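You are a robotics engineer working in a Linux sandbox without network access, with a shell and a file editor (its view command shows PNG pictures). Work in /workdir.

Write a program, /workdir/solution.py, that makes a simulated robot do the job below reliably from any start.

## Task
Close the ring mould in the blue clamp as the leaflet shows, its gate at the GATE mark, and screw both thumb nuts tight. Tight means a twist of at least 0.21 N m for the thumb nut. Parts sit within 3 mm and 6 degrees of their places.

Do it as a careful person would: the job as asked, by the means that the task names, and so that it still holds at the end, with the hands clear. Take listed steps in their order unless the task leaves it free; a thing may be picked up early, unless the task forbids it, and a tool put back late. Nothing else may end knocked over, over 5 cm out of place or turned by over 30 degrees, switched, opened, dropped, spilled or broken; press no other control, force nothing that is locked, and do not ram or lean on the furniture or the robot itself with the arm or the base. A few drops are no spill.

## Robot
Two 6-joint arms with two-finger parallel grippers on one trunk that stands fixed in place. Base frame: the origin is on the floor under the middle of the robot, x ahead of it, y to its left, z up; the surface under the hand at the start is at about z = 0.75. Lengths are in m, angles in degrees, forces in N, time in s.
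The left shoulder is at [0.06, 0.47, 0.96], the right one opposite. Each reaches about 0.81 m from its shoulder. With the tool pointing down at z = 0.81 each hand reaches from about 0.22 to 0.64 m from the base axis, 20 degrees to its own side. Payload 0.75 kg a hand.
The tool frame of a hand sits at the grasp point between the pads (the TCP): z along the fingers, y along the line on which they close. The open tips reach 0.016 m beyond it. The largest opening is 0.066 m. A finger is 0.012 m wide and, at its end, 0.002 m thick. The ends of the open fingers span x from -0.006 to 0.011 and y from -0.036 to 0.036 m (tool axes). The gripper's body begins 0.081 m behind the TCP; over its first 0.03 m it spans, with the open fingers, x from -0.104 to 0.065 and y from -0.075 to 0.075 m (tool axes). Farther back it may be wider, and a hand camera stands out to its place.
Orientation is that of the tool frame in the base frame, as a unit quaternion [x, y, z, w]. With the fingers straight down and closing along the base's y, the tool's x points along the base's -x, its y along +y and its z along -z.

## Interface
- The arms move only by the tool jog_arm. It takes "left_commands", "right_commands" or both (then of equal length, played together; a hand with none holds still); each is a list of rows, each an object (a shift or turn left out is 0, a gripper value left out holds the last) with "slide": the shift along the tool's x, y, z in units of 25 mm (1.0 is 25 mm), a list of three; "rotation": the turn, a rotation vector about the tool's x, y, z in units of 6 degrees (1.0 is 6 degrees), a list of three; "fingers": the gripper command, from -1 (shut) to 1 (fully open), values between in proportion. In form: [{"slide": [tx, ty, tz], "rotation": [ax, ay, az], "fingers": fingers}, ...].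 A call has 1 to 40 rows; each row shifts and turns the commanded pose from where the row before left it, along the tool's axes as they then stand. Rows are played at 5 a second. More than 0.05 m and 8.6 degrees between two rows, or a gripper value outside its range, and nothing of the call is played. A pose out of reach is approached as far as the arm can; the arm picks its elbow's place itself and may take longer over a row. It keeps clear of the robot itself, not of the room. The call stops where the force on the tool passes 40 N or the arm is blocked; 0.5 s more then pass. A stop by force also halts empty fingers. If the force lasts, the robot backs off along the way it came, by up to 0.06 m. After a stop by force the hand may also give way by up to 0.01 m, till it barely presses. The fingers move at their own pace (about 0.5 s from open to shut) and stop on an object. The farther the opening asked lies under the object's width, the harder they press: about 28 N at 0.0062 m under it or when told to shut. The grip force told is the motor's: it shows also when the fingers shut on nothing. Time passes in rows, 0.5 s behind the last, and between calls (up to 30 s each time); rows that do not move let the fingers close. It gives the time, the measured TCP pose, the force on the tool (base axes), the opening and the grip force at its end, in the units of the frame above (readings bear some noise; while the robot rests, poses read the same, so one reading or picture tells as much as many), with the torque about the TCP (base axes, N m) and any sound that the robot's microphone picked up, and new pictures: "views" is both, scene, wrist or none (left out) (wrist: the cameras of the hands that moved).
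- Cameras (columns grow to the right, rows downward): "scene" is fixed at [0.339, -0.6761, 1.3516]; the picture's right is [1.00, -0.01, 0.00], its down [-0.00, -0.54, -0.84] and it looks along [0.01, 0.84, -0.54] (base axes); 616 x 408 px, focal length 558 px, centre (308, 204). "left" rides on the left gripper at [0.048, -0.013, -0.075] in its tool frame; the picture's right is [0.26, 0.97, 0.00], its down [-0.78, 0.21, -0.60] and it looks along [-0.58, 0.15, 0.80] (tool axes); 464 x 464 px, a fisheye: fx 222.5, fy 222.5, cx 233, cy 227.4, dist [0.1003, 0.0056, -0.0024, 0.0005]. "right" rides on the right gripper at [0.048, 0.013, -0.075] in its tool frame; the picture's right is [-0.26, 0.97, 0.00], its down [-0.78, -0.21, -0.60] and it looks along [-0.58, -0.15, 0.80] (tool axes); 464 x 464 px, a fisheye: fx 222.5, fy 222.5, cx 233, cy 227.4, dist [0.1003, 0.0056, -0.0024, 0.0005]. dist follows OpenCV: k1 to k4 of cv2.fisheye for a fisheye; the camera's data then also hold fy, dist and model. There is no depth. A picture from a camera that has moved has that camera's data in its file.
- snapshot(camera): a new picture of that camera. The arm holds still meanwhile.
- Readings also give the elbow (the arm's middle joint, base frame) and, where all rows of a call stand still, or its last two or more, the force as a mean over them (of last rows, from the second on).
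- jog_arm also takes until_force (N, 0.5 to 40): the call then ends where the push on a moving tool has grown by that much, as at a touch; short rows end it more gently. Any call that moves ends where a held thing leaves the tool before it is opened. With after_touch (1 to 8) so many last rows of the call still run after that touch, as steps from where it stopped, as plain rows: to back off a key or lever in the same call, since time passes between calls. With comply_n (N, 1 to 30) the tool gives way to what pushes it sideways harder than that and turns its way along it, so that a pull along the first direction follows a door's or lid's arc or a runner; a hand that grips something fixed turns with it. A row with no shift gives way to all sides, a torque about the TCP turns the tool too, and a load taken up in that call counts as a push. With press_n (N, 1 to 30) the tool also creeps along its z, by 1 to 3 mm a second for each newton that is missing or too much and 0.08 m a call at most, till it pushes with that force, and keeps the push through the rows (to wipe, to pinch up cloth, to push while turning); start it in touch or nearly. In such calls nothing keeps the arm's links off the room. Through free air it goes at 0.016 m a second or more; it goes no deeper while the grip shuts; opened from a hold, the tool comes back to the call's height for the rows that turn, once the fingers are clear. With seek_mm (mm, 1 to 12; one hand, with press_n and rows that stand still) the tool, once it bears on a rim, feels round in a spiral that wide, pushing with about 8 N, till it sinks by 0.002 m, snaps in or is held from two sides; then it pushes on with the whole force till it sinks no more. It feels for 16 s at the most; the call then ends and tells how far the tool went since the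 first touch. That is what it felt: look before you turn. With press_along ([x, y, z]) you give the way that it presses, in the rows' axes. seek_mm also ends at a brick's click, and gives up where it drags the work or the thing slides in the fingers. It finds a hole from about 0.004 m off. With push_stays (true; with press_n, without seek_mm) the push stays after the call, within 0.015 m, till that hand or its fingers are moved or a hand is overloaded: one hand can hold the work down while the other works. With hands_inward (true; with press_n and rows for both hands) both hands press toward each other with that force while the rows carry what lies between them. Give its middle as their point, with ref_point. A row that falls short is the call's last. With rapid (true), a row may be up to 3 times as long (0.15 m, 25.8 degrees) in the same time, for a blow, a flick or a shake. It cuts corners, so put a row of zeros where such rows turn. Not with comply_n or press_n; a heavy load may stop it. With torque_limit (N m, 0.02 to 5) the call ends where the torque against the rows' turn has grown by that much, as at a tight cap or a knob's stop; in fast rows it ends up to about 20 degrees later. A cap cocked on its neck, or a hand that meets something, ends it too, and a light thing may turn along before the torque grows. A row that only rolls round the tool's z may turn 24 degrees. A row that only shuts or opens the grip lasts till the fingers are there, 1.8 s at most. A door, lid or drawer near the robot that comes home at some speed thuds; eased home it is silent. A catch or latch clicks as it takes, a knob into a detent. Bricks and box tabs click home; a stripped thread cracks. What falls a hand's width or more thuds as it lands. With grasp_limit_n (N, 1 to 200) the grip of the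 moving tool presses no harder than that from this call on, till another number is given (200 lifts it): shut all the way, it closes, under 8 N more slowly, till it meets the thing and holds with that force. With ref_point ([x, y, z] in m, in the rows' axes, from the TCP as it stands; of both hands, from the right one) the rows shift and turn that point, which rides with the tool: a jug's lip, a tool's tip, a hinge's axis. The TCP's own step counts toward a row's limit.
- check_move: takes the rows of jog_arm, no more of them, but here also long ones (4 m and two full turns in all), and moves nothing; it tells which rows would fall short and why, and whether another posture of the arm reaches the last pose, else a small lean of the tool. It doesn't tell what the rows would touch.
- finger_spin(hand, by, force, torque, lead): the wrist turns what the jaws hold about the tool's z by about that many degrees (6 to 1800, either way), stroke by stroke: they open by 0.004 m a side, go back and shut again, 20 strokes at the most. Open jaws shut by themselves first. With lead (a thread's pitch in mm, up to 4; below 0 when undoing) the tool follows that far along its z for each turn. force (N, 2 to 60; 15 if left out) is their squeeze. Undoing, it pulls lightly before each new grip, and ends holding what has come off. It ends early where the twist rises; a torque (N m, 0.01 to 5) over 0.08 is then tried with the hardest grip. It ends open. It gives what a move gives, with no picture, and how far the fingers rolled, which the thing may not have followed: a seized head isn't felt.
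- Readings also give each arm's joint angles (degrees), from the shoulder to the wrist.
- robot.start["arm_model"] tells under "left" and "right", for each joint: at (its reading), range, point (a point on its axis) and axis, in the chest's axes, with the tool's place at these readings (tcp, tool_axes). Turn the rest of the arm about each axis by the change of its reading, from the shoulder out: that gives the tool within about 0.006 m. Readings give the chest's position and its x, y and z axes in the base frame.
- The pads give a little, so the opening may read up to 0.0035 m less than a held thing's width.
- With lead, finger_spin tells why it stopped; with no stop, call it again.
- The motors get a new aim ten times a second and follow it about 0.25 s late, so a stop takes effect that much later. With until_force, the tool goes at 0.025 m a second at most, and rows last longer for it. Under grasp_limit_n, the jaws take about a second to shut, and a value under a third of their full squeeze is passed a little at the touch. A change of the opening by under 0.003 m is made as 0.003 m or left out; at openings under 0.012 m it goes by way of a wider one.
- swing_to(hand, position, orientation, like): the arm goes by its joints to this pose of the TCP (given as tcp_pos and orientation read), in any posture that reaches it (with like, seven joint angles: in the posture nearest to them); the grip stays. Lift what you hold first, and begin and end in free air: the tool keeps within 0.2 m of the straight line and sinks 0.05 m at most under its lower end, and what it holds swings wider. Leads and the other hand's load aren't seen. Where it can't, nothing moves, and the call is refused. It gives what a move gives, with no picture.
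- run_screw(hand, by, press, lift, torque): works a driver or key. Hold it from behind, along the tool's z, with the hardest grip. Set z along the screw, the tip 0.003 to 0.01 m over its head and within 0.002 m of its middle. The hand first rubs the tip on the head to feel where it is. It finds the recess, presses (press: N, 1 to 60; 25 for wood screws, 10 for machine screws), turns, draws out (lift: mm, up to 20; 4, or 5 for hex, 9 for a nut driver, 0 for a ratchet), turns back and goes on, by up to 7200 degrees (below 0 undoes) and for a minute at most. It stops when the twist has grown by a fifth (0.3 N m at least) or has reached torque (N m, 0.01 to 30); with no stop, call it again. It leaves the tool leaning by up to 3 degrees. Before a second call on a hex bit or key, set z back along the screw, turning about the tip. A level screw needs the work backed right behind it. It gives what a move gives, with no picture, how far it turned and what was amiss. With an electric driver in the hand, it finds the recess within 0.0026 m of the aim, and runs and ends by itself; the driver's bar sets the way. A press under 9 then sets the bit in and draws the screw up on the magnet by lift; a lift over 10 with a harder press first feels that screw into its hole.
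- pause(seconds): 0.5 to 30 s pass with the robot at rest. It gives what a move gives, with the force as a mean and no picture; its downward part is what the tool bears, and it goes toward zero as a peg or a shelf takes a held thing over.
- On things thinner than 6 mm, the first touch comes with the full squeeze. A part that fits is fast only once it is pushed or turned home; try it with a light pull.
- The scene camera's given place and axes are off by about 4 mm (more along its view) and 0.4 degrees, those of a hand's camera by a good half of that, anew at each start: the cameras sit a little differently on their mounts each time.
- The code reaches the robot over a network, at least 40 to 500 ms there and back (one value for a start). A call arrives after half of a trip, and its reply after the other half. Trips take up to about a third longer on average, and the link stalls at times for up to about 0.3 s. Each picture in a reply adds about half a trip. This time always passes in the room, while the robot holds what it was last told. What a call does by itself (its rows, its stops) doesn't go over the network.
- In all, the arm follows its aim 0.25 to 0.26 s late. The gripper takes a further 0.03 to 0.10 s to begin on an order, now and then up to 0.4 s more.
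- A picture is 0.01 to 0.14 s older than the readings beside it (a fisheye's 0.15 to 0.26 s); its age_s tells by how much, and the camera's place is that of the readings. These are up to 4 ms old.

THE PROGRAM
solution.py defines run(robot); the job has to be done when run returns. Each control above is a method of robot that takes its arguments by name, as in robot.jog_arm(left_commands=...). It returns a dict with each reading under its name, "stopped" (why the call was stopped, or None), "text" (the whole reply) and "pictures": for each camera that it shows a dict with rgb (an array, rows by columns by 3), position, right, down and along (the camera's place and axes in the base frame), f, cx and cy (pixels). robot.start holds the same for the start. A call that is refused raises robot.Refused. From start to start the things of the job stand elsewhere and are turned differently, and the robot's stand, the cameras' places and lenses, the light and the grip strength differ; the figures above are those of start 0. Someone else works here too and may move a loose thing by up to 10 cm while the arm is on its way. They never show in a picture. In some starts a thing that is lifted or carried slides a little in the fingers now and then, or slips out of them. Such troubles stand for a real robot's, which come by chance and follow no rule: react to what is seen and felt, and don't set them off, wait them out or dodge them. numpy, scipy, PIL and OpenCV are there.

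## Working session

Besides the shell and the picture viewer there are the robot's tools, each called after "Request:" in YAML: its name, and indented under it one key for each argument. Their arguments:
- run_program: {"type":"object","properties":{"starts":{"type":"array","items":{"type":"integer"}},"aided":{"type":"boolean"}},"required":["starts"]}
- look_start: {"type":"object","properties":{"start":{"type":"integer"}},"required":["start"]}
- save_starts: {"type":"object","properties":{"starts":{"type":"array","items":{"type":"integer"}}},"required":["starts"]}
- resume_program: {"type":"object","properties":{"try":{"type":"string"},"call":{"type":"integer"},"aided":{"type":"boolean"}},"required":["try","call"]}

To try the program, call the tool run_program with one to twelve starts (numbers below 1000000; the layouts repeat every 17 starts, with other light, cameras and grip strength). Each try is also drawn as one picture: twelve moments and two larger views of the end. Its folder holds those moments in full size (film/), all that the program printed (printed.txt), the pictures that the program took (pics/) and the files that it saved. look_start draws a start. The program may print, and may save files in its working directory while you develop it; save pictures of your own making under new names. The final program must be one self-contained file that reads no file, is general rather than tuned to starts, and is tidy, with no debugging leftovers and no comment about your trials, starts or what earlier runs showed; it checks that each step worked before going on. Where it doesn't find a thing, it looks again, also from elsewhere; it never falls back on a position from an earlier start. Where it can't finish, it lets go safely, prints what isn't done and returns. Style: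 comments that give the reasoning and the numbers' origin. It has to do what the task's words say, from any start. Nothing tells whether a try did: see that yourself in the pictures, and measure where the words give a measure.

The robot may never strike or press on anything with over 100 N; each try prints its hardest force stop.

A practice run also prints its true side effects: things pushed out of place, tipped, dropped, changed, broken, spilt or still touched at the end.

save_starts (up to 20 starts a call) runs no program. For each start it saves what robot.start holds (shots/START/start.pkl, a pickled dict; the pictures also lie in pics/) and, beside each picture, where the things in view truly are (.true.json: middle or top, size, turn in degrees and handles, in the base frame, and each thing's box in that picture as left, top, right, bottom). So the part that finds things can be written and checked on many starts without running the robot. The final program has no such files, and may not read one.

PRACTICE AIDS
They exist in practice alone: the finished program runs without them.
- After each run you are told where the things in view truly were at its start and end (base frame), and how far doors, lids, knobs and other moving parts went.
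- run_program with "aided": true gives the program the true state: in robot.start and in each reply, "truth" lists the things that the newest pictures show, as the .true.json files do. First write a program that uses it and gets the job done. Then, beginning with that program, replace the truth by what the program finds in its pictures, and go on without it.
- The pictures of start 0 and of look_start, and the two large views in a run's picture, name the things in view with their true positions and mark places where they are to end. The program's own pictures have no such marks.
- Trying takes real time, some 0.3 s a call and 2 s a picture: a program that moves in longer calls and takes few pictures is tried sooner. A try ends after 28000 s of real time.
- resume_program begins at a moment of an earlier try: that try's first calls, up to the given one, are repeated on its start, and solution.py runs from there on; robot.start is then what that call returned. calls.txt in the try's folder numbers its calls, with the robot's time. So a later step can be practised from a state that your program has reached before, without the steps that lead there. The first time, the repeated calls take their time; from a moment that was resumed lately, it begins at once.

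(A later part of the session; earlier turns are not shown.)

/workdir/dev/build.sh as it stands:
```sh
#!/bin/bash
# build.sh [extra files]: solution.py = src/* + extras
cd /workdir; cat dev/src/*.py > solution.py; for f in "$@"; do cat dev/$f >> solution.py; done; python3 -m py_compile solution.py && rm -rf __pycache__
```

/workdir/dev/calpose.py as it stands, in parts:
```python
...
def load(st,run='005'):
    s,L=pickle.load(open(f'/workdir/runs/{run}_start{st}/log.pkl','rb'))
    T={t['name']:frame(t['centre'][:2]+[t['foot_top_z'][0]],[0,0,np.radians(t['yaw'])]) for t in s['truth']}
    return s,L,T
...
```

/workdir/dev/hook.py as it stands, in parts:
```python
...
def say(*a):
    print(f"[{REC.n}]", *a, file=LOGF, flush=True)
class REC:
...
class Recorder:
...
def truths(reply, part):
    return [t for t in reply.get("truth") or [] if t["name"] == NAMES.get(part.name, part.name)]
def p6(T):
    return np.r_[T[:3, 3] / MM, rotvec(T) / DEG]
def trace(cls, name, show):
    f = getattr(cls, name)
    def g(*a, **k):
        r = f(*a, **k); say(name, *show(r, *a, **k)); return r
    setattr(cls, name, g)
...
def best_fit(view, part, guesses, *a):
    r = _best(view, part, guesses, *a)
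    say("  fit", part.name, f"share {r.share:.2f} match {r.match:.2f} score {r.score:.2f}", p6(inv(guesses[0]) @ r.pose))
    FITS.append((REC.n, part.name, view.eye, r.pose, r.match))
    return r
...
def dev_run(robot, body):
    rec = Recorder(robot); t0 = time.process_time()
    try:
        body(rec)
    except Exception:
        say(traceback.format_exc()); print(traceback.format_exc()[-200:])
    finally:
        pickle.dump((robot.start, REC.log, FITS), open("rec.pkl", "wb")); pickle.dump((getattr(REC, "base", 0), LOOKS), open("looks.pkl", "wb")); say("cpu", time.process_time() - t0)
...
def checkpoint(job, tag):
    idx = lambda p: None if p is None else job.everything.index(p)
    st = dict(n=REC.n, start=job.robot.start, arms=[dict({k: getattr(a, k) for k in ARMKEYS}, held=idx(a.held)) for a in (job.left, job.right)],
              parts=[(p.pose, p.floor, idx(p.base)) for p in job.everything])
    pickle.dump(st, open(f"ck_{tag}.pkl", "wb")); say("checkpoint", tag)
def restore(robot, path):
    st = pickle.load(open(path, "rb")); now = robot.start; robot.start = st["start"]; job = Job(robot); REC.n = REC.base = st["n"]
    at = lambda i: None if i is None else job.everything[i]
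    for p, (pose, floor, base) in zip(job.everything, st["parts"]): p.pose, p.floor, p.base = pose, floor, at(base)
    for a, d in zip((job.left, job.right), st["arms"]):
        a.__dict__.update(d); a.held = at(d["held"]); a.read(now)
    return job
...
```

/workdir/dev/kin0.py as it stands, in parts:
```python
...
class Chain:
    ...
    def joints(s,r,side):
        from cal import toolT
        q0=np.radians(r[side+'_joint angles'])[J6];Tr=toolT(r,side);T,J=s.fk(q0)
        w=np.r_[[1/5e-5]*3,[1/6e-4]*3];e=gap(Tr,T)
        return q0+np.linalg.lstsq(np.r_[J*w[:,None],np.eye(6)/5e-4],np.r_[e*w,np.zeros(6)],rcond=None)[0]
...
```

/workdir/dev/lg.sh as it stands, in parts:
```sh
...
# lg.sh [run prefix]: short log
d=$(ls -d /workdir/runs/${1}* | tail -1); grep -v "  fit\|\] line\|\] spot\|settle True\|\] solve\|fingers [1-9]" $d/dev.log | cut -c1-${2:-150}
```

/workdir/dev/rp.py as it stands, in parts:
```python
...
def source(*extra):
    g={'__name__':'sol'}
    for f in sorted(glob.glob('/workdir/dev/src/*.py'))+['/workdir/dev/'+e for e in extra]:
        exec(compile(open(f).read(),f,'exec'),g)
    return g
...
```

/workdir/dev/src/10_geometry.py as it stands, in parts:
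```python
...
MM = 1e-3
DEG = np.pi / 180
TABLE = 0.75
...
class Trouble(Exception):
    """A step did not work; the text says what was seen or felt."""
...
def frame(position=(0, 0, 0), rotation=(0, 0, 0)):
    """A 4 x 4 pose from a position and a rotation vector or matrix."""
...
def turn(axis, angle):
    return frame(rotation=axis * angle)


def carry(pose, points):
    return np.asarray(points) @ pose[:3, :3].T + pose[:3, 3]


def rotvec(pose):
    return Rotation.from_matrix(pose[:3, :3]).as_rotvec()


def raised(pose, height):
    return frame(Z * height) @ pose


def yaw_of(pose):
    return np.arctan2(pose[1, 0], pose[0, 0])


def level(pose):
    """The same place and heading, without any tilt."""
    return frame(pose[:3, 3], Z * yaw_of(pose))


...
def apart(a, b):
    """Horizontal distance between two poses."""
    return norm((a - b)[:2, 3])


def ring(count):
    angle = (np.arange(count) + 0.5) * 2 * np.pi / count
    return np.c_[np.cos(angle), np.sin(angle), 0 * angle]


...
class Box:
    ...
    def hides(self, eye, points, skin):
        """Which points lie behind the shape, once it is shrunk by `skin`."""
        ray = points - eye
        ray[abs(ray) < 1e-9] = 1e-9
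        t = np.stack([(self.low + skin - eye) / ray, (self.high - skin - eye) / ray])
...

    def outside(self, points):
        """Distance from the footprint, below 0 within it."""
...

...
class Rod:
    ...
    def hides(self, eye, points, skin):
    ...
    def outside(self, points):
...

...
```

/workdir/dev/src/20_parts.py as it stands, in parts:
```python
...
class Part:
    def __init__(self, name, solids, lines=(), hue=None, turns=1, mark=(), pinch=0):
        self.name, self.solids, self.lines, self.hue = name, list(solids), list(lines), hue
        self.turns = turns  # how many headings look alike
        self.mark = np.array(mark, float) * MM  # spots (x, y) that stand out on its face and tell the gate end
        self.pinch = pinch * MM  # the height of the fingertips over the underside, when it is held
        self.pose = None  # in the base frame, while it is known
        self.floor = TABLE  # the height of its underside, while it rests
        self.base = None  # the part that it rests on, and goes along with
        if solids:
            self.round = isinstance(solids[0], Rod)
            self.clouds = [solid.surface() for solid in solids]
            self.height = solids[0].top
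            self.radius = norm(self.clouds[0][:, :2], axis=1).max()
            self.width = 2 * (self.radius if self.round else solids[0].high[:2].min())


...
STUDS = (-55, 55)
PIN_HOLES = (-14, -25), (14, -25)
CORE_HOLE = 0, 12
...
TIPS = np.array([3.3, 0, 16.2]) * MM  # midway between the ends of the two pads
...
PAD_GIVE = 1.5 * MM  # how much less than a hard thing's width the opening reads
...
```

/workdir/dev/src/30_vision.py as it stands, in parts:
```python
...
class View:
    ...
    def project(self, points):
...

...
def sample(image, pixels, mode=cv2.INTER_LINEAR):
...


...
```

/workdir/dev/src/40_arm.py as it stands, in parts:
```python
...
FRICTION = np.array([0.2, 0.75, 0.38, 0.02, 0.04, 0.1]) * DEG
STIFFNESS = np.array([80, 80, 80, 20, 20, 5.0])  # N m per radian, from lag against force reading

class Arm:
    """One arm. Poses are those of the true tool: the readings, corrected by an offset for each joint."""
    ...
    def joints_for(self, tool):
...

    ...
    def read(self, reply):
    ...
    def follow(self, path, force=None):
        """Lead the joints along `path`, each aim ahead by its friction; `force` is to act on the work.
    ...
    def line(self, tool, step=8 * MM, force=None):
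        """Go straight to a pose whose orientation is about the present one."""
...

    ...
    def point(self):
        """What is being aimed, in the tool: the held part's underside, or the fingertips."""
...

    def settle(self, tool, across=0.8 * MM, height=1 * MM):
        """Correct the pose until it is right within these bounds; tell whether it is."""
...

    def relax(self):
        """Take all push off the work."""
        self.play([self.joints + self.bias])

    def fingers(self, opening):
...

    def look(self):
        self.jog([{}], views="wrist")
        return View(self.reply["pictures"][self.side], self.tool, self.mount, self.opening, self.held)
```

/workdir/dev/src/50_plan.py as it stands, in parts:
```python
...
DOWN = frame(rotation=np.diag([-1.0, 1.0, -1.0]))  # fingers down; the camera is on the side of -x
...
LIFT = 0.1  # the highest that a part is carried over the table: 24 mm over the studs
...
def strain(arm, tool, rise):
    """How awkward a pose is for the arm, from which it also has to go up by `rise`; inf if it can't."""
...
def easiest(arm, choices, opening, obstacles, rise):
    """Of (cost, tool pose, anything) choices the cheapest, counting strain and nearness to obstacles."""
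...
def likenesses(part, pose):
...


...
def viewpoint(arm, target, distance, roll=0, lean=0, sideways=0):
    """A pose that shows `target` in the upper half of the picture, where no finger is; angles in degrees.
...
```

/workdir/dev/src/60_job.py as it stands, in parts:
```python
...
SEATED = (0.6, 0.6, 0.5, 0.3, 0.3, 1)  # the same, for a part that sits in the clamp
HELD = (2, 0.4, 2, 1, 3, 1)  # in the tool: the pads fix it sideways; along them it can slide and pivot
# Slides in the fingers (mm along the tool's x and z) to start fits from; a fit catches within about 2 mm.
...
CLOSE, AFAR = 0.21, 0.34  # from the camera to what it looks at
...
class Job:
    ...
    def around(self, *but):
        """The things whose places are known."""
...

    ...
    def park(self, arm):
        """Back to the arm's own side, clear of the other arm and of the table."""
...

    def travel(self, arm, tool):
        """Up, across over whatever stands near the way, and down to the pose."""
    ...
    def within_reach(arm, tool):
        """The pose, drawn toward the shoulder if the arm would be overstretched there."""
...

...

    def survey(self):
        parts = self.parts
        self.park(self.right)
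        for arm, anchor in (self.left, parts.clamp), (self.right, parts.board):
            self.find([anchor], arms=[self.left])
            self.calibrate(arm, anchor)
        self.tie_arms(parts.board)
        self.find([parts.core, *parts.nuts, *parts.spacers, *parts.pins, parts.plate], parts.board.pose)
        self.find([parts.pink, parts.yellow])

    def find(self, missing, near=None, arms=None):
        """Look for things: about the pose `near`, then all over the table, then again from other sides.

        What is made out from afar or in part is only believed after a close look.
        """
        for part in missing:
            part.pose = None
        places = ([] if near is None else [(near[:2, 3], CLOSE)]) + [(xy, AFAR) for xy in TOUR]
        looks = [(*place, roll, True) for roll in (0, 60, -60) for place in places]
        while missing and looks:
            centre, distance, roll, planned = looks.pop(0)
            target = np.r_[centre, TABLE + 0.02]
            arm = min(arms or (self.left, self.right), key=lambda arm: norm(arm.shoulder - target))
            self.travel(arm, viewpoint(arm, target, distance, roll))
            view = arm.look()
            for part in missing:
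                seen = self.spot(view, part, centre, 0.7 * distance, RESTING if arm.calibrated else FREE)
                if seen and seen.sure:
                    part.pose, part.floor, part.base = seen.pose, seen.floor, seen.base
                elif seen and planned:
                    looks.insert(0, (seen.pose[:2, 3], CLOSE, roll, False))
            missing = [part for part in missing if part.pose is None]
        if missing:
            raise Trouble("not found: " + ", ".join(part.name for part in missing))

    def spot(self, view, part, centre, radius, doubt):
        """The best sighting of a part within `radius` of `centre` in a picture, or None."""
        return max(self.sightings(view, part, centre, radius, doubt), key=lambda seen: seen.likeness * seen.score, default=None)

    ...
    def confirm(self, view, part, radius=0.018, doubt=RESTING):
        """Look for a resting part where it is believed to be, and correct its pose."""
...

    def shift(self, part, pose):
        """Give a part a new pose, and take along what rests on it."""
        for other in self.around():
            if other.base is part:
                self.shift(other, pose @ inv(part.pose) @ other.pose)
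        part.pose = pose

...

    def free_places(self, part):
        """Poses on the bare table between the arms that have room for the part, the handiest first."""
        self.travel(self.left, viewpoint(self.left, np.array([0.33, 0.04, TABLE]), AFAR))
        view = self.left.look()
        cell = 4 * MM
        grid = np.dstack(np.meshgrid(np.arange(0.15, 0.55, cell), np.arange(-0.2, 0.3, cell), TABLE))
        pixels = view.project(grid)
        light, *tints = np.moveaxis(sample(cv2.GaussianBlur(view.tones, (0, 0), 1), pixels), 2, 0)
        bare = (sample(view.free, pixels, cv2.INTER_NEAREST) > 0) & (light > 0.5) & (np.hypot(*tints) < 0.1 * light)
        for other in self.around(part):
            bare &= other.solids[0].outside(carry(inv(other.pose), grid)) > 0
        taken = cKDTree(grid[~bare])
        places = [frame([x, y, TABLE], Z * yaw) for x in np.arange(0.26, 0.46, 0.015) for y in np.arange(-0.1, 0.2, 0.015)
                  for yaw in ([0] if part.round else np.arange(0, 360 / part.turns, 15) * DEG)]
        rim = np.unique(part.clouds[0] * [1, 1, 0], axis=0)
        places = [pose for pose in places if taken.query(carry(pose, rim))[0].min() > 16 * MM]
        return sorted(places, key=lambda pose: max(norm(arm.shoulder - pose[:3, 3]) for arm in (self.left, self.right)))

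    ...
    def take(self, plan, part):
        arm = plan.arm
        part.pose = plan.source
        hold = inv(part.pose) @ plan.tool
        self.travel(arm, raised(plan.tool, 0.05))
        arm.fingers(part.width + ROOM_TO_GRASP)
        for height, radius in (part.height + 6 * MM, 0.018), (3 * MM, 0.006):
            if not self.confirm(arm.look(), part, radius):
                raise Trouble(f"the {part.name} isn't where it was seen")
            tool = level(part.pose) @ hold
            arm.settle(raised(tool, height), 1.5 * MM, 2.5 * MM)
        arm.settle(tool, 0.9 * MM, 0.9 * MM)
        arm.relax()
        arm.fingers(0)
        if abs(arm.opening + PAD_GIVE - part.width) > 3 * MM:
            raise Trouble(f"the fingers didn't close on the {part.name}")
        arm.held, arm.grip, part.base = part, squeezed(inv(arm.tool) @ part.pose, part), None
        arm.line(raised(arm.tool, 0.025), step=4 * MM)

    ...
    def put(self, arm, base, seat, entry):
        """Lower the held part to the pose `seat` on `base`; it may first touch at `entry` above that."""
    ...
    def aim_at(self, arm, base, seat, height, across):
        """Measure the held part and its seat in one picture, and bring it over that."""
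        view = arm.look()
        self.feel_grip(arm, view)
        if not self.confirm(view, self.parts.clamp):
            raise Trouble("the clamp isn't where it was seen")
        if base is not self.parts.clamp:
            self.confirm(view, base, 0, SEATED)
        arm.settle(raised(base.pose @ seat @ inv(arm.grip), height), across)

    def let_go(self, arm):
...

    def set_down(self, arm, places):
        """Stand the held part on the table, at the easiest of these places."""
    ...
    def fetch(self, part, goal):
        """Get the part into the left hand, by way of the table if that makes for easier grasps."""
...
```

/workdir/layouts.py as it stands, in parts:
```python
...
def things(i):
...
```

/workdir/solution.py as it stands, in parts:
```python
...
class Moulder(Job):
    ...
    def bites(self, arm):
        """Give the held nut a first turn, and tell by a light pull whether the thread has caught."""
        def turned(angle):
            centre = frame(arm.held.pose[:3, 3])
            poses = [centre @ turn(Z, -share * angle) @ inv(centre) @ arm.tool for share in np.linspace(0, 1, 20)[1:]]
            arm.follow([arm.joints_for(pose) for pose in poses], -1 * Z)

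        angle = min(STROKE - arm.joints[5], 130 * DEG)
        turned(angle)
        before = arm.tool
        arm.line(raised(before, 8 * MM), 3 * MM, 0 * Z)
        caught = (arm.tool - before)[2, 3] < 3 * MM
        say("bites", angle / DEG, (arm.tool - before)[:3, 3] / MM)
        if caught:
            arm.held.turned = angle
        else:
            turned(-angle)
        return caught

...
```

```bash
cd /workdir
python3 - <<'E'
def sub(f,a,b,n=1):
    s=open(f).read(); assert a in s,(f,a); open(f,'w').write(s.replace(a,b,n))
sub('dev/src/40_arm.py','[80, 80, 80, 20, 20, 5.0]','[80, 80, 80, 20, 20, 20]')
sub('dev/src/40_arm.py','''    def relax(self):''','''    def twist(self):
        """The torque with which the work resists a forward roll; the wrist's friction adds up to 0.1 N m."""
        return -self.tool[:3, 2] @ self.reply[self.side + "_torque"]

    def relax(self):''')
sub('dev/src/20_parts.py','''        if solids:
''','''        self.turned = 0  # how far a nut has been screwed on
        if solids:
''')
f='dev/src/60_job.py'
sub(f,'''        for part in missing:
            part.pose = None
        places =''','''        before = {part: part.pose for part in missing}
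        for part in missing:
            part.pose = None
        places =''')
sub(f,'''                    part.pose, part.floor, part.base = seen.pose, seen.floor, seen.base
''','''                    part.pose = seen.pose if before[part] is None else before[part]
                    self.shift(part, min(likenesses(part, seen.pose), key=lambda pose: norm(pose - part.pose)))
                    part.floor, part.base = seen.floor, seen.base
''')
sub(f,'''    def spot(self,''','''    def look_again(self, part):
        """Go and see where a resting thing is now."""
        arm = self.left if part is self.parts.clamp else self.nearer(part.pose[:3, 3])
        self.travel(arm, viewpoint(arm, part.pose[:3, 3], CLOSE))
        if not self.confirm(arm.look(), part, 0.04):
            self.find([part], part.pose)

    def nearer(self, point):
        return min(self.left, self.right, key=lambda arm: norm(arm.shoulder - point))

    def spot(self,''')
sub(f,"arm = min(arms or (self.left, self.right), key=lambda arm: norm(arm.shoulder - target))","arm = only or self.nearer(target)")
sub(f,"def find(self, missing, near=None, arms=None):","def find(self, missing, near=None, only=None):")
sub(f,"arms=[self.left])","only=self.left)")
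s=open(f).read()
a=s.index('    def free_places'); b=s.index('        places = [frame([x, y, TABLE]')
s=s[:a]+'''    def clutter(self, centre, part):
        """A search tree of the spots on the table about `centre` that aren't seen to be bare, leaving out `part`."""
        self.travel(self.left, viewpoint(self.left, np.r_[centre, TABLE], AFAR))
        view = self.left.look()
        steps = np.arange(-0.25, 0.25, 4 * MM)
        grid = np.dstack(np.meshgrid(centre[0] + steps, centre[1] + steps, TABLE)).reshape(-1, 3)
        pixels = view.project(grid)
        light, *tints = sample(cv2.GaussianBlur(view.tones, (0, 0), 1), pixels).T
        bare = (sample(view.free, pixels, cv2.INTER_NEAREST) > 0) & (light > 0.5) & (np.hypot(*tints) < 0.1 * light)
        for other in self.around():
            eye, points = (carry(inv(other.pose), p) for p in (view.eye[:3, 3], grid))
            if part in (other, other.base):
                bare |= np.any([solid.hides(eye, points, -7 * MM) for solid in other.solids], axis=0)
        for other in self.around(part):
            if other.floor < TABLE + 0.013:
                bare &= other.solids[0].outside(carry(inv(other.pose), grid)) > 0
        return cKDTree(grid[~bare])

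    def free_places(self, part):
        """Poses on the bare table between the arms that have room for the part, the handiest first."""
        taken = self.clutter((0.33, 0.04), part)
'''+s[b:]
s=s.replace("        rim = np.unique(part.clouds[0] * [1, 1, 0], axis=0)\n        places = [pose for pose in places if taken.query(carry(pose, rim))[0].min() > 16 * MM]","        places = [pose for pose in places if taken.query(carry(pose, part.footprint))[0].min() > 16 * MM]")
open(f,'w').write(s)
sub('dev/src/20_parts.py','''            self.radius =''','''            self.footprint = np.unique(self.clouds[0] * [1, 1, 0], axis=0)
            self.radius =''')
E
cat >> dev/src/50_plan.py <<'E'


# ---------------------------------------------------------------- sliding the clamp

UPRIGHT_REACH = 0.575  # from the shoulder; an upright hand at a nut then still has the elbow bent by 30 degrees
GYRATION = 0.09  # the clamp's friction torque over its friction force, from how it turns when pulled at a stud
STUD_OPENING = 22 * MM


def overreach(arm, pose):
    """How far the farther stud of a clamp at this pose is beyond an upright hand's reach."""
    return norm((carry(pose, np.outer(STUDS, X) * MM) - arm.shoulder)[:, :2], axis=1).max() - UPRIGHT_REACH


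def pulled(pose, stud, way):
    """The clamp's pose after its stud (a point in the clamp) has been drawn along a short `way`."""
    at = carry(pose, stud)
    lever = (at - pose[:3, 3]) * [1, 1, 0]
    return frame(at + way, np.cross(lever, way) / (lever @ lever + GYRATION ** 2)) @ frame(-at) @ pose


def plan_pull(arm, clamp, clutter, obstacles):
    """The pull at a stud that does most to bring both studs within reach, or None if none gains 5 mm.

    The fingers close along the pull, for across it the stud would slip out.
    """
    def room(pose):
        return clutter.query(carry(pose, clamp.footprint))[0].min()

    pulls, margin = [], min(8 * MM, room(clamp.pose) - 1 * MM)
    for x, direction in itertools.product(STUDS, ring(36)):
        stud, pose = np.array([x, 0, 26]) * MM, clamp.pose
        for length in np.arange(5, 100, 5) * MM:
            pose = pulled(pose, stud, 5 * MM * direction)
            if room(pose) < margin:
                break
            if overreach(arm, pose) < overreach(arm, clamp.pose) - 5 * MM:
                pulls.append((max(overreach(arm, pose), -0.012) + 0.15 * length, stud, direction, length))
    for _, stud, direction, length in sorted(pulls, key=lambda pull: pull[0]):
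        tips = frame(carry(clamp.pose, stud), Z * np.arctan2(direction[1], direction[0]))
        tools = [tips @ turn(Z, heading * DEG) @ DOWN @ frame(-TIPS) for heading in (-90, 90)]
        choices = [(strain(arm, frame(direction * length) @ tool, 0.06), tool, None) for tool in tools]
        cost, tool, _ = easiest(arm, choices, STUD_OPENING, obstacles, 0.06)
        if cost < 6:
            return SimpleNamespace(tool=tool, stud=stud, direction=direction, length=length)
    return None
E
cat > dev/src/70_steps.py <<'E'


# ---------------------------------------------------------------- the steps

ATTEMPTS = 5
DRAG = 12  # N: what it takes to slide the clamp
NUT_START, NUT_SEAT, PITCH = 71.5, 64, 1.25  # mm; a nut drops 4.5 mm over the stud's tip before the thread begins
RUN_DOWN = 1950 * DEG  # that leaves a nut 0.7 mm short of its seat
STROKE = 155 * DEG  # the wrist rolls this far to either side
# The twist asked for (0.21 N m), the wrist's friction (up to 0.1) and a reserve; the fingers slip at about 0.55.
TIGHT = 0.36
TWIST_RATE = 0.016 / DEG  # N m per radian, once a nut bears on its spacer


class Moulder(Job):
    def steps(self):
        """The steps in the leaflet's order, as (name, action); places are in mm, the entry height last."""
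        p = self.parts

        def installing(part, base, place, entry):
            return f"putting in a {part.name}", lambda again: self.install(part, base, frame(np.array(place) * MM), entry * MM, again)

        yield "finding the parts", self.survey
        yield "drawing the clamp nearer", self.draw_near
        yield installing(p.pink, p.clamp, (0, 0, 14), 8)
        for pin, hole in zip(p.pins, PIN_HOLES):
            yield installing(pin, p.pink, (*hole, 7), 9)
        yield installing(p.core, p.pink, (*CORE_HOLE, 7), 9)
        yield installing(p.yellow, p.pink, (0, 0, 16), 11)
        yield "drawing the clamp nearer", self.draw_near  # the halves may have been in its way
        yield installing(p.plate, p.clamp, (0, 0, 46), 30)
        for spacer, x in zip(p.spacers, STUDS):
            yield installing(spacer, p.clamp, (x, 0, 54), 22)
        for nut, x in zip(p.nuts, STUDS):
            yield installing(nut, p.clamp, (x, 0, NUT_START), 4.5)
        yield "screwing the nuts down", self.run_down
        yield "tightening the nuts", self.tighten

    def persist(self, action):
        """Carry out a step; after trouble, free the hands and begin it anew."""
        for attempt in range(ATTEMPTS):
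            try:
                if attempt:
                    self.free_hands()
                return action(attempt > 0)
            except (Trouble, self.robot.Refused) as trouble:
                print(f"Trouble: {trouble}")
        raise Trouble(f"it failed {ATTEMPTS} times")

    def free_hands(self):
        """Stand what a hand holds on the table, and draw back a hand that is down among the things."""
        for arm in self.left, self.right:
            arm.relax()
            if not arm.held and arm.opening < 0.05:
                arm.fingers(arm.opening + 0.01)
            rise = TABLE + LIFT - carry(arm.tool, arm.point())[2]
            if rise > 0:
                arm.line(self.within_reach(arm, raised(arm.tool, rise)))
        for arm in self.left, self.right:
            if arm.held:
                self.set_down(arm, self.free_places(arm.held)[:40])

    def draw_near(self, again):
        """Slide the clamp by a stud until an upright hand reaches both, as far as there is room for that."""
        arm, clamp = self.left, self.parts.clamp
        if again:
            self.look_again(clamp)
        for _ in range(4):
            if overreach(arm, clamp.pose) < 0:
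                return
            pull = plan_pull(arm, clamp, self.clutter(clamp.pose[:2, 3] + [-0.04, 0.03], clamp), self.around())
            if pull is None:
                return
            hold = inv(clamp.pose) @ pull.tool
            self.travel(arm, raised(pull.tool, 0.065))
            arm.fingers(STUD_OPENING)
            self.see_clamp(arm.look())
            for height in 0.06, 0.03, 0:
                arm.settle(raised(clamp.pose @ hold, height), 1.5 * MM, 2 * MM)
            arm.close_on("stud", 8 * MM)
            start = arm.tool
            arm.line(frame(pull.direction * pull.length) @ start, 4 * MM, DRAG * pull.direction)
            arm.relax()
            arm.fingers(STUD_OPENING)
            for way in [(carry(arm.tool, TIPS) - carry(start, TIPS)) * [1, 1, 0] / 10] * 10:
                self.shift(clamp, pulled(clamp.pose, pull.stud, way))
            arm.line(raised(arm.tool, 0.065))
            self.look_again(clamp)

    def install(self, part, base, seat, entry, again):
        """Bring a part to the pose `seat` on `base`, which it enters from `entry` higher."""
        if again:
            self.look_again(self.parts.clamp)
            if self.seated(part, base, seat) and part not in self.parts.nuts:
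                return
            if part.base is self.parts.board:
                self.look_again(part.base)
            self.find([part], part.pose)
        self.fetch(part, base.pose @ seat)
        self.put(self.left, base, seat, entry)
        self.let_go(self.left)
        if not self.seated(part, base, seat):
            raise Trouble(f"the {part.name} isn't seen in its place")

    def seated(self, part, base, seat):
        """Whether a picture shows the part within 2.5 mm and 4 degrees of its place; up to three are taken."""
        arm = self.left
        for roll in None, 40, -60:
            if roll:
                self.travel(arm, viewpoint(arm, carry(base.pose, seat[:3, 3]), 0.16, roll, 15))
            view = arm.look()
            self.confirm(view, self.parts.clamp)
            pose = level(base.pose @ seat)
            likeness = search(view, part, pose[2, 3], pose[:2, 3], 4 * MM, yaw_of(pose), 1)[0][0]
            seen = best_fit(view, part, [pose], PLACED, self.around(part))
            if (likeness > 0.35 and seen.match > 0.55 and seen.share > 0.3 and norm((seen.pose - pose)[:3, 3]) < 2.5 * MM
                    and norm(rotvec(inv(pose) @ seen.pose)[:2 if part.round else 3]) < 4 * DEG):
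                part.pose, part.floor, part.base = pose, pose[2, 3], base
                return True
        return False

    # ---- the nuts

    def bites(self, arm):
        """Give the held nut a first turn, and tell by a light pull whether the thread has caught."""
        def turn_nut(angle):
            centre = frame(arm.held.pose[:3, 3])
            poses = [centre @ turn(Z, -share * angle) @ inv(centre) @ arm.tool for share in np.linspace(0, 1, 20)[1:]]
            arm.follow([arm.joints_for(pose) for pose in poses], -1 * Z)

        angle = min(STROKE - arm.joints[5], 130 * DEG)
        turn_nut(angle)
        before = arm.tool
        arm.line(raised(before, 8 * MM), 3 * MM, 0 * Z)
        if (arm.tool - before)[2, 3] > 3 * MM:
            turn_nut(-angle)
            return False
        arm.held.turned = angle
        return True

    def grasp_nut(self, nut, roll, point):
        """Close the upright hand on a nut on its stud, with `point` of the tool on its axis and the wrist at `roll`."""
        def pose():
            tool = frame(nut.pose[:3, 3] + 9 * MM * Z) @ DOWN
            return tool @ turn(Z, roll - arm.joints_for(tool @ frame(-point))[5]) @ frame(-point)

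        arm = self.left
        nut.pose[2, 3] = TABLE + max(NUT_SEAT, NUT_START - PITCH * nut.turned / (2 * np.pi)) * MM
        arm.fingers(nut.width + 8 * MM)
        if apart(arm.tool, pose()) < 0.01 and arm.tool[2, 3] < pose()[2, 3] + 0.01:
            arm.roll(roll - arm.aim[5])
            self.confirm(arm.look(), self.parts.clamp, 0)  # the strokes make it creep
        else:
            self.travel(arm, raised(pose(), 0.025))
            self.see_clamp(arm.look())
            arm.settle(raised(pose(), 0.012), 1.5 * MM, 2 * MM)
        arm.settle(pose(), 1 * MM, 1 * MM)
        arm.close_on(nut.name, nut.width)

    def run_down(self, again):
        """Run both nuts nearly home; one that went all the way alone would tip the plate."""
        arm = self.left
        if again:
            self.look_again(self.parts.clamp)
        for nut in self.parts.nuts:
            while nut.turned < RUN_DOWN - 20 * DEG:
                self.grasp_nut(nut, -STROKE, TIPS * Z)  # on the wrist's own axis, nothing else has to move
                nut.turned += arm.roll(min(2 * STROKE, RUN_DOWN - nut.turned))
                if arm.twist() > 0.25:
                    break

    def tighten(self, again):
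        """Turn the nuts by turns, until each has been found tight after the other one."""
        if again:
            self.look_again(self.parts.clamp)
        tight = 0
        for nut in self.parts.nuts * 12:
            tight = tight + 1 if self.wrench(nut) else 0
            if tight == 3:
                self.left.fingers(nut.width + 8 * MM)
                return
        raise Trouble("the nuts don't get tight")

    def wrench(self, nut):
        """Turn a nut by up to 100 degrees, in steps that shrink as the twist grows; tell whether it is tight."""
        arm, felt = self.left, [0]
        self.grasp_nut(nut, -50 * DEG, TIPS)  # in the middle of the pads, or a high twist squeezes it out
        while arm.joints[5] < 50 * DEG and min(felt[-2:]) < TIGHT:
            nut.turned += arm.roll(np.clip(0.6 * (TIGHT - felt[-1]) / TWIST_RATE, 2.5 * DEG, 12 * DEG), 4 * DEG)
            felt.append(arm.twist())
            arm.check_grip(nut.name, nut.width)
        arm.relax()
        return min(felt[-2:]) >= TIGHT


def run(robot):
    job = Moulder(robot)
    steps = list(job.steps())
    for number, (name, action) in enumerate(steps):
        try:
            job.persist(action)
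        except Trouble as trouble:
            print(f"Gave up {name}: {trouble}. Not done:", "; ".join(name for name, _ in steps[number:]))
            break
    else:
        print("The mould is closed and both nuts are tight.")
    job.persist(lambda again: (job.free_hands(), job.park(job.left), job.park(job.right)))
E
python3 - <<'E'
def sub(f,a,b,n=1):
    s=open(f).read(); assert a in s,(f,a); open(f,'w').write(s.replace(a,b,n))
sub('dev/src/40_arm.py','''    def look(self):''','''    def close_on(self, name, width):
        self.relax()
        self.fingers(0)
        self.check_grip(name, width)

    def check_grip(self, name, width):
        if abs(self.opening + PAD_GIVE - width) > 3 * MM:
            raise Trouble(f"the fingers aren't closed on the {name}")

    def look(self):''')
f='dev/src/60_job.py'
sub(f,'''        arm.relax()
        arm.fingers(0)
        if abs(arm.opening + PAD_GIVE - part.width) > 3 * MM:
            raise Trouble(f"the fingers didn't close on the {part.name}")
''','''        arm.close_on(part.name, part.width)
''')
sub(f,'''        if not self.confirm(view, self.parts.clamp):
            raise Trouble("the clamp isn't where it was seen")
''','''        self.see_clamp(view)
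''')
sub(f,'''    def shift(self,''','''    def see_clamp(self, view):
        if not self.confirm(view, self.parts.clamp):
            raise Trouble("the clamp isn't where it was seen")

    def shift(self,''')
sub(f,"def survey(self):","def survey(self, again):")
sub(f,"HELD = (","PLACED = (2, 2, 1, 2, 2, 3)  # the same, to check a part that has just been put in\nHELD = (")
s=open('dev/hook.py').read()
s=s.replace("parts=[(p.pose, p.floor, idx(p.base)) for p in job.everything])","parts=[(p.pose, p.floor, idx(p.base)) for p in job.everything], turned=[p.turned for p in job.parts.nuts])")
s=s.replace("job = Job(robot); REC.n","job = Moulder(robot); REC.n")
s=s.replace("    for a, d in zip((job.left, job.right), st[\"arms\"]):","    for p, t in zip(job.parts.nuts, st.get('turned', ())): p.turned = t\n    for a, d in zip((job.left, job.right), st[\"arms\"]):")
s+='''
trace(Moulder, "bites", lambda r, *a: (r,))
trace(Moulder, "seated", lambda r, job, part, *a: (part.name, r))
trace(Moulder, "wrench", lambda r, job, nut: (r, f"turned {nut.turned / DEG:.0f}", " ".join(f"{100 * t:.0f}" for t in TW), TW.clear() or "", [t["yaw"] for t in truths(job.left.reply, nut)]))
TW = []
_tw = Arm.twist
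def _tw2(arm):
    TW.append(_tw(arm)); return TW[-1]
Arm.twist = _tw2
_pp = plan_pull
def plan_pull(arm, clamp, *a):
    r = _pp(arm, clamp, *a); say("pull", f"over {overreach(arm, clamp.pose) / MM:.0f}", r and (r.stud / MM, r.direction, round(r.length / MM)), p6(clamp.pose)); return r
_search = search
def search(view, part, *a, **k):
    r = _search(view, part, *a, **k)
    if len(r) == 1: say("  fit search", part.name, f"{r[0][0]:.2f}")
    return r
_print = print
def print(*a, **k):
    _print(*a, **k)
    if "file" not in k: say("PRINT", *a)
'''
open('dev/hook.py','w').write(s)
E
cat > dev/exp.py <<'E'
_run = run
def body(robot):
    job = restore(robot, f"/workdir/runs/{RESUME[0]}/ck_{RESUME[1]}.pkl") if RESUME else Moulder(robot)
    steps = list(job.steps())
    for number, (name, action) in enumerate(steps):
        if RESUME and number <= RESUME[1] or number > LAST: continue
        say("=====", number, name, f"t={job.left.reply['t']:.0f}")
        job.persist(action); checkpoint(job, number)
    job.free_hands(); job.park(job.left); job.park(job.right); print("done")
def run(robot):
    dev_run(robot, body)
RESUME = None
LAST = 99
E
dev/build.sh hook.py exp.py; cat > dev/evalpull.py <<'E'
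import sys,time;sys.path.insert(0,'/workdir/dev');sys.path.insert(0,'/workdir')
from rp import *
from layouts import things
from scipy.spatial import cKDTree
os.chdir('/tmp/rp');g=source('hook.py');g['say']=lambda *a:None;globals().update({k:g[k] for k in'frame MM Z X DEG TABLE carry inv norm overreach pulled'.split()})
for i in range(17):
    class R:pass
    R.start=pickle.load(open(f'/workdir/shots/{i}/start.pkl','rb'));job=g['Job'](R);P=job.parts;used=[];t0=time.time()
    for p in job.everything:
        for t in g['truths']({'truth':things(i)},p):
            if t not in used:used.append(t);p.pose=g['true_pose'](t);p.floor=p.pose[2,3];break
    L=job.left;c=P.clamp;c0=c.pose;out=[i,(norm((carry(c.pose,np.outer((-55,55),X)*MM)-L.shoulder)[:,:2],axis=1)/MM).round()]
    for stage in 0,1:
        if stage:
            P.pink.pose=c.pose@frame(14*MM*Z);P.yellow.pose=c.pose@frame(30*MM*Z);P.pink.base=P.yellow.base=c;out.append('|')
        for k in range(4):
            if overreach(L,c.pose)<0:break
            cl=cKDTree(np.vstack([carry(o.pose,o.footprint)*[1,1,0]+TABLE*Z for o in job.around(c) if o.base is not c]))
            p=g['_pp'](L,c,cl,job.around())
            if not p:out.append('none');break
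            for _ in range(10):job.shift(c,pulled(c.pose,p.stud,p.direction*p.length/10))
            out.append(f'{p.stud[0]/MM:.0f}:{p.length/MM:.0f}mm->{overreach(L,c.pose)/MM:.0f}')
    print(*out,f'moved {norm((c.pose-c0)[:3,3])/MM:.0f} turned {g["yaw_of"](c.pose@inv(c0))/DEG:.0f} {time.time()-t0:.1f}s')
E
python3 dev/evalpull.py
```

```text
0 [548. 488.] | moved 0 turned 0 0.0s
1 [548. 570.] | moved 0 turned 0 0.0s
2 [526. 485.] | moved 0 turned -0 0.0s
3 [487. 563.] | moved 0 turned -0 0.0s
4 [562. 593.] 55:30mm->-12 | moved 23 turned -8 0.4s
5 [478. 586.] -55:25mm->-12 | moved 24 turned -3 0.4s
6 [509. 403.] | moved 0 turned -0 0.0s
7 [457. 556.] | moved 0 turned -0 0.0s
8 [514. 598.] -55:45mm->-13 | moved 45 turned 1 0.3s
9 [658. 589.] 55:95mm->8 -55:30mm->-14 | moved 101 turned -4 0.9s
10 [523. 570.] | moved 0 turned -0 0.0s
11 [616. 515.] 55:60mm->-14 | moved 60 turned -0 0.6s
12 [608. 618.] none | none moved 0 turned -0 1.1s
13 [570. 492.] | moved 0 turned 0 0.0s
14 [593. 485.] -55:30mm->-12 | moved 30 turned 2 0.4s
15 [512. 432.] | moved 0 turned 0 0.0s
16 [485. 591.] -55:30mm->-12 | moved 30 turned -1 0.4s
```

```bash
cd /workdir; python3 - <<'E'
def sub(f,a,b,n=1):
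    s=open(f).read(); assert a in s,(f,a); open(f,'w').write(s.replace(a,b,n))
f='dev/src/50_plan.py'
sub(f,'''        tools = [tips @ turn(Z, heading * DEG) @ DOWN @ frame(-TIPS) for heading in (-90, 90)]
        choices = [(strain(arm, frame(direction * length) @ tool, 0.06), tool, None) for tool in tools]
''','''        choices = []
        for heading, skew, lean, roll in itertools.product((-90, 90), (0, -20, 20), (0, -15, 15), (0, -5, 5)):
            tool = tips @ turn(Z, (heading + skew) * DEG) @ turn(X, roll * DEG) @ turn(Y, lean * DEG) @ DOWN @ frame(-TIPS)
            at_end = strain(arm, frame(direction * length) @ tool, 0.06)
            choices.append(((skew / 20) ** 2 + (lean / 20) ** 2 + (roll / 6) ** 2 + at_end, tool, None))
''')
E
python3 dev/evalpull.py | grep mm; dev/build.sh hook.py exp.py
```

```text
4 [562. 593.] 55:30mm->-12 | moved 23 turned -8 0.4s
5 [478. 586.] -55:25mm->-12 | moved 24 turned -3 0.3s
8 [514. 598.] 55:35mm->-12 | moved 32 turned -6 0.3s
9 [658. 589.] 55:95mm->8 -55:30mm->-14 | moved 101 turned -4 1.1s
11 [616. 515.] -55:55mm->-13 | moved 54 turned -3 0.6s
12 [608. 618.] 55:95mm->-14 | moved 73 turned 25 0.4s
14 [593. 485.] -55:30mm->-12 | moved 30 turned 2 0.3s
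16 [485. 591.] -55:30mm->-12 | moved 30 turned -1 0.3s
```

Request:
run_program:
  starts: [12,18]
  aided: true

```text
start 12: the program ran to its end; ended at 1379 s after 898 calls; force stops 0; side effects: none; picture: runs/034_start12/film.png
truly, at the start (base frame, m): mould clamp middle [0.509, 0.056, 0.788], turned 42.0 degrees; pink mould half middle [0.523, 0.221, 0.758], turned -122.0 degrees; brass core middle [0.366, -0.183, 0.772], turned -93.0 degrees; yellow mould half middle [0.401, 0.251, 0.758], turned 87.0 degrees; pressure plate middle [0.544, -0.139, 0.766], turned -95.0 degrees; locating pin middle [0.368, -0.103, 0.766], turned -93.0 degrees; spacer middle [0.409, -0.116, 0.767], turned -93.0 degrees; locating pin middle [0.365, -0.143, 0.766], turned -93.0 degrees; spacer middle [0.406, -0.176, 0.767], turned -93.0 degrees; thumb nut middle [0.454, -0.118, 0.77], turned -93.0 degrees; thumb nut middle [0.451, -0.178, 0.77], turned -93.0 degrees; fittings board middle [0.41, -0.146, 0.756], turned -93.0 degrees; plate rest middle [0.544, -0.139, 0.756], turned -95.0 degrees
truly, at the end (base frame, m): mould clamp middle [0.461, 0.129, 0.788], turned 83.0 degrees; pink mould half middle [0.461, 0.128, 0.772], turned 83.0 degrees; yellow mould half middle [0.461, 0.128, 0.788], turned 83.0 degrees; pressure plate middle [0.461, 0.129, 0.8], turned -97.0 degrees; spacer middle [0.468, 0.183, 0.809], turned -32.0 degrees; spacer middle [0.456, 0.074, 0.809], turned -28.0 degrees; thumb nut middle [0.468, 0.183, 0.822], turned -77.0 degrees; thumb nut middle [0.455, 0.074, 0.822], turned 174.0 degrees; ring case middle [0.355, 0.435, 0.769], turned -94.0 degrees; ring case middle [0.44, 0.435, 0.769], turned -89.0 degrees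; ring case middle [0.355, 0.515, 0.769], turned -87.0 degrees; pad middle [0.44, 0.475, 0.753], turned -90.0 degrees; ring case middle [0.44, 0.515, 0.769], turned -85.0 degrees; fittings board middle [0.41, -0.145, 0.756], turned -94.0 degrees; ring case middle [0.525, 0.435, 0.769], turned -86.0 degrees; ring case middle [0.525, 0.515, 0.769], turned -93.0 degrees
done

start 18: the program ran to its end; ended at 1612 s after 974 calls; force stops 0; side effects: none; picture: runs/034_start18/film.png
truly, at the start (base frame, m): mould clamp middle [0.422, 0.048, 0.788], turned 29.0 degrees; pink mould half middle [0.376, 0.201, 0.758], turned -106.0 degrees; brass core middle [0.298, -0.174, 0.772], turned -100.0 degrees; yellow mould half middle [0.29, 0.099, 0.758], turned -177.0 degrees; pressure plate middle [0.533, -0.133, 0.766], turned -96.0 degrees; locating pin middle [0.309, -0.094, 0.766], turned -100.0 degrees; spacer middle [0.348, -0.112, 0.767], turned -100.0 degrees; locating pin middle [0.302, -0.134, 0.766], turned -100.0 degrees; spacer middle [0.338, -0.171, 0.767], turned -100.0 degrees; thumb nut middle [0.393, -0.12, 0.77], turned -100.0 degrees; thumb nut middle [0.382, -0.179, 0.77], turned -100.0 degrees; fittings board middle [0.346, -0.142, 0.756], turned -100.0 degrees; plate rest middle [0.533, -0.133, 0.756], turned -96.0 degrees; mould leaflet middle [0.761, -0.008, 0.883], turned -76.0 degrees
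truly, at the end (base frame, m): mould clamp middle [0.404, 0.073, 0.788], turned 42.0 degrees; pink mould half middle [0.405, 0.073, 0.772], turned 42.0 degrees; yellow mould half middle [0.406, 0.073, 0.788], turned 42.0 degrees; pressure plate middle [0.405, 0.073, 0.8], turned -138.0 degrees; spacer middle [0.445, 0.11, 0.809], turned -59.0 degrees; spacer middle [0.364, 0.036, 0.809], turned -28.0 degrees; thumb nut middle [0.445, 0.11, 0.822], turned -78.0 degrees; thumb nut middle [0.364, 0.036, 0.822], turned -96.0 degrees; ring case middle [0.355, 0.435, 0.769], turned -94.0 degrees; ring case middle [0.44, 0.435, 0.769], turned -89.0 degrees; ring case middle [0.355, 0.515, 0.769], turned -87.0 degrees; pad middle [0.44, 0.475, 0.753], turned -90.0 degrees; fittings board middle [0.346, -0.142, 0.756], turned -100.0 degrees; ring case middle [0.44, 0.515, 0.769], turned -85.0 degrees; ring case middle [0.525, 0.435, 0.769], turned -86.0 degrees; ring case middle [0.525, 0.515, 0.769], turned -93.0 degrees
Trouble: the pressure plate has left the fingers
Trouble: the spacer doesn't sit in the fingers as it was taken
Trouble: the spacer doesn't sit in the fingers as it was taken
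done
```

```bash
cd /workdir; cat > dev/sum.py <<'E'
"""one-screen summary of runs: sum.py PREFIX [-v]"""
import sys,glob,re
for d in sorted(glob.glob(f'/workdir/runs/{sys.argv[1]}*')):
    print('##',d.split('/')[-1]);out=''
    for l in open(d+'/dev.log'):
        m=re.match(r'\[(\d+)\] (.*)',l.rstrip())
        if not m: out+='\n'+l.rstrip()[:150];continue
        n,t=m.groups()
        if t.startswith('====='): out+=f'\n{t.split()[1]}@{n} {t.split()[-2][:6]}:'
        elif t.startswith('take'): w=re.search(r'(left|right) cost (\S+) lean (\d+)',t);out+=f' {w[1][0].upper()}{w[2]}/{w[3]}'
        elif t.startswith('sink'): out+=' s'+f'{float(t.split()[-1]):.1f}'
        elif t.startswith('seated'): out+=' ok' if 'True' in t else ' NOTSEATED'
        elif t.startswith('bites'): out+=' bit' if 'True' in t else ' NOBITE'
        elif t.startswith('settle False'): out+=' ~'
        elif t.startswith('pull'): out+=' <'+re.sub(r'\s+',' ',t.replace('array',''))[:75]+'>'
        elif t.startswith('wrench'): out+=' '+t.split()[1][0]+t.split()[3]+'('+' '.join(t.split('[')[0].split()[4:][-3:])+')'
        elif t.startswith(('PRINT','STOP','Trace')): out+=f' !{n} {t[6:90]}!'
        elif t.startswith('cpu'): out+=' cpu'+t[3:7]
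    print(out.strip())
E
python3 dev/sum.py 034
```

```text
## 034_start12
0@0 parts:
1@58 nearer: <pull over 48 (([55., 0., 26.]), ([-0.57, 0.82, 0. ]), 95) [514.4 54.67 750.>
2@77 half: L4.6/20 s0.1 L2.9/11 s0.3 ok
3@136 pin: L3.0/30 ~ s-1.6 ok
4@173 pin: L2.0/20 s-1.3 ok
5@206 core: R0.5/10 s-1.9 L0.5/0 s-0.2 ok
6@265 half: L0.7/0 s10.4 s0.2 ok
7@302 nearer:
8@302 plate: R1.3/10 s-0.9 L2.2/10 s0.3 ok
9@375 spacer: R1.4/10 s-2.1 L1.4/10 s-3.7 ok
10@449 spacer: L3.7/30 s-2.2 ok
11@493 nut: R0.2/0 ~ s-0.5 L0.4/0 ~ s6.6 s6.2 s6.3 s1.6 bit ok
12@586 nut: R0.2/0 s-0.3 L0.1/1 s1.4 bit ok
13@641 down:
14@752 nuts: F2054(10 7 14) F2056(10 4 7) F2159(10 10 9) F2157(15 16 22) T2187(35 40 47) T2180(36 41 45) T2223(5 59 60) !898 done! cpu 96.
## 034_start18
0@0 parts:
1@60 nearer: <pull over 2 (([55., 0., 26.]), ([-0.42, 0.91, 0. ]), 15) [426.81 42.61 750.>
2@79 half: L2.6/10 s0.2 ok
3@111 pin: L2.2/20 s-1.5 ok
4@148 pin: L1.6/20 s-1.7 ok
5@186 core: L3.0/30 s0.2 ok
6@226 half: L0.9/0 s0.1 ok
7@262 nearer:
8@262 plate: R1.2/10 !283 og_arm stopped in row 7 (right hand): the held thing left the tool; the commanded po! !283 Trouble: the pressure plate has left the fingers! NOTSEATED R3.1/20 s0.1 L2.1/10 s-0.1 ok
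9@370 spacer: R1.7/10 s-1.7 L1.2/0 !419 Trouble: the spacer doesn't sit in the fingers as it was taken! s-1.1 NOTSEATED L1.2/0 !469 Trouble: the spacer doesn't sit in the fingers as it was taken! s-0.8 NOTSEATED L1.2/0 s-3.1 ok
10@531 spacer: L3.0/20 s20.3 s20.0 s20.1 s-2.2 ok
11@595 nut: R0.2/0 s-0.4 L0.1/1 s1.1 bit ok
12@659 nut: R0.2/0 s0.4 L0.1/1 s1.4 bit ok
13@720 down:
14@833 nuts: F2057(8 6 9) F2049(9 8 6) F2160(6 10 10) F2152(17 24 22) T2185(4 43 47) T2172(32 39 37) T2217(8 38 43) !974 done! cpu 136
```

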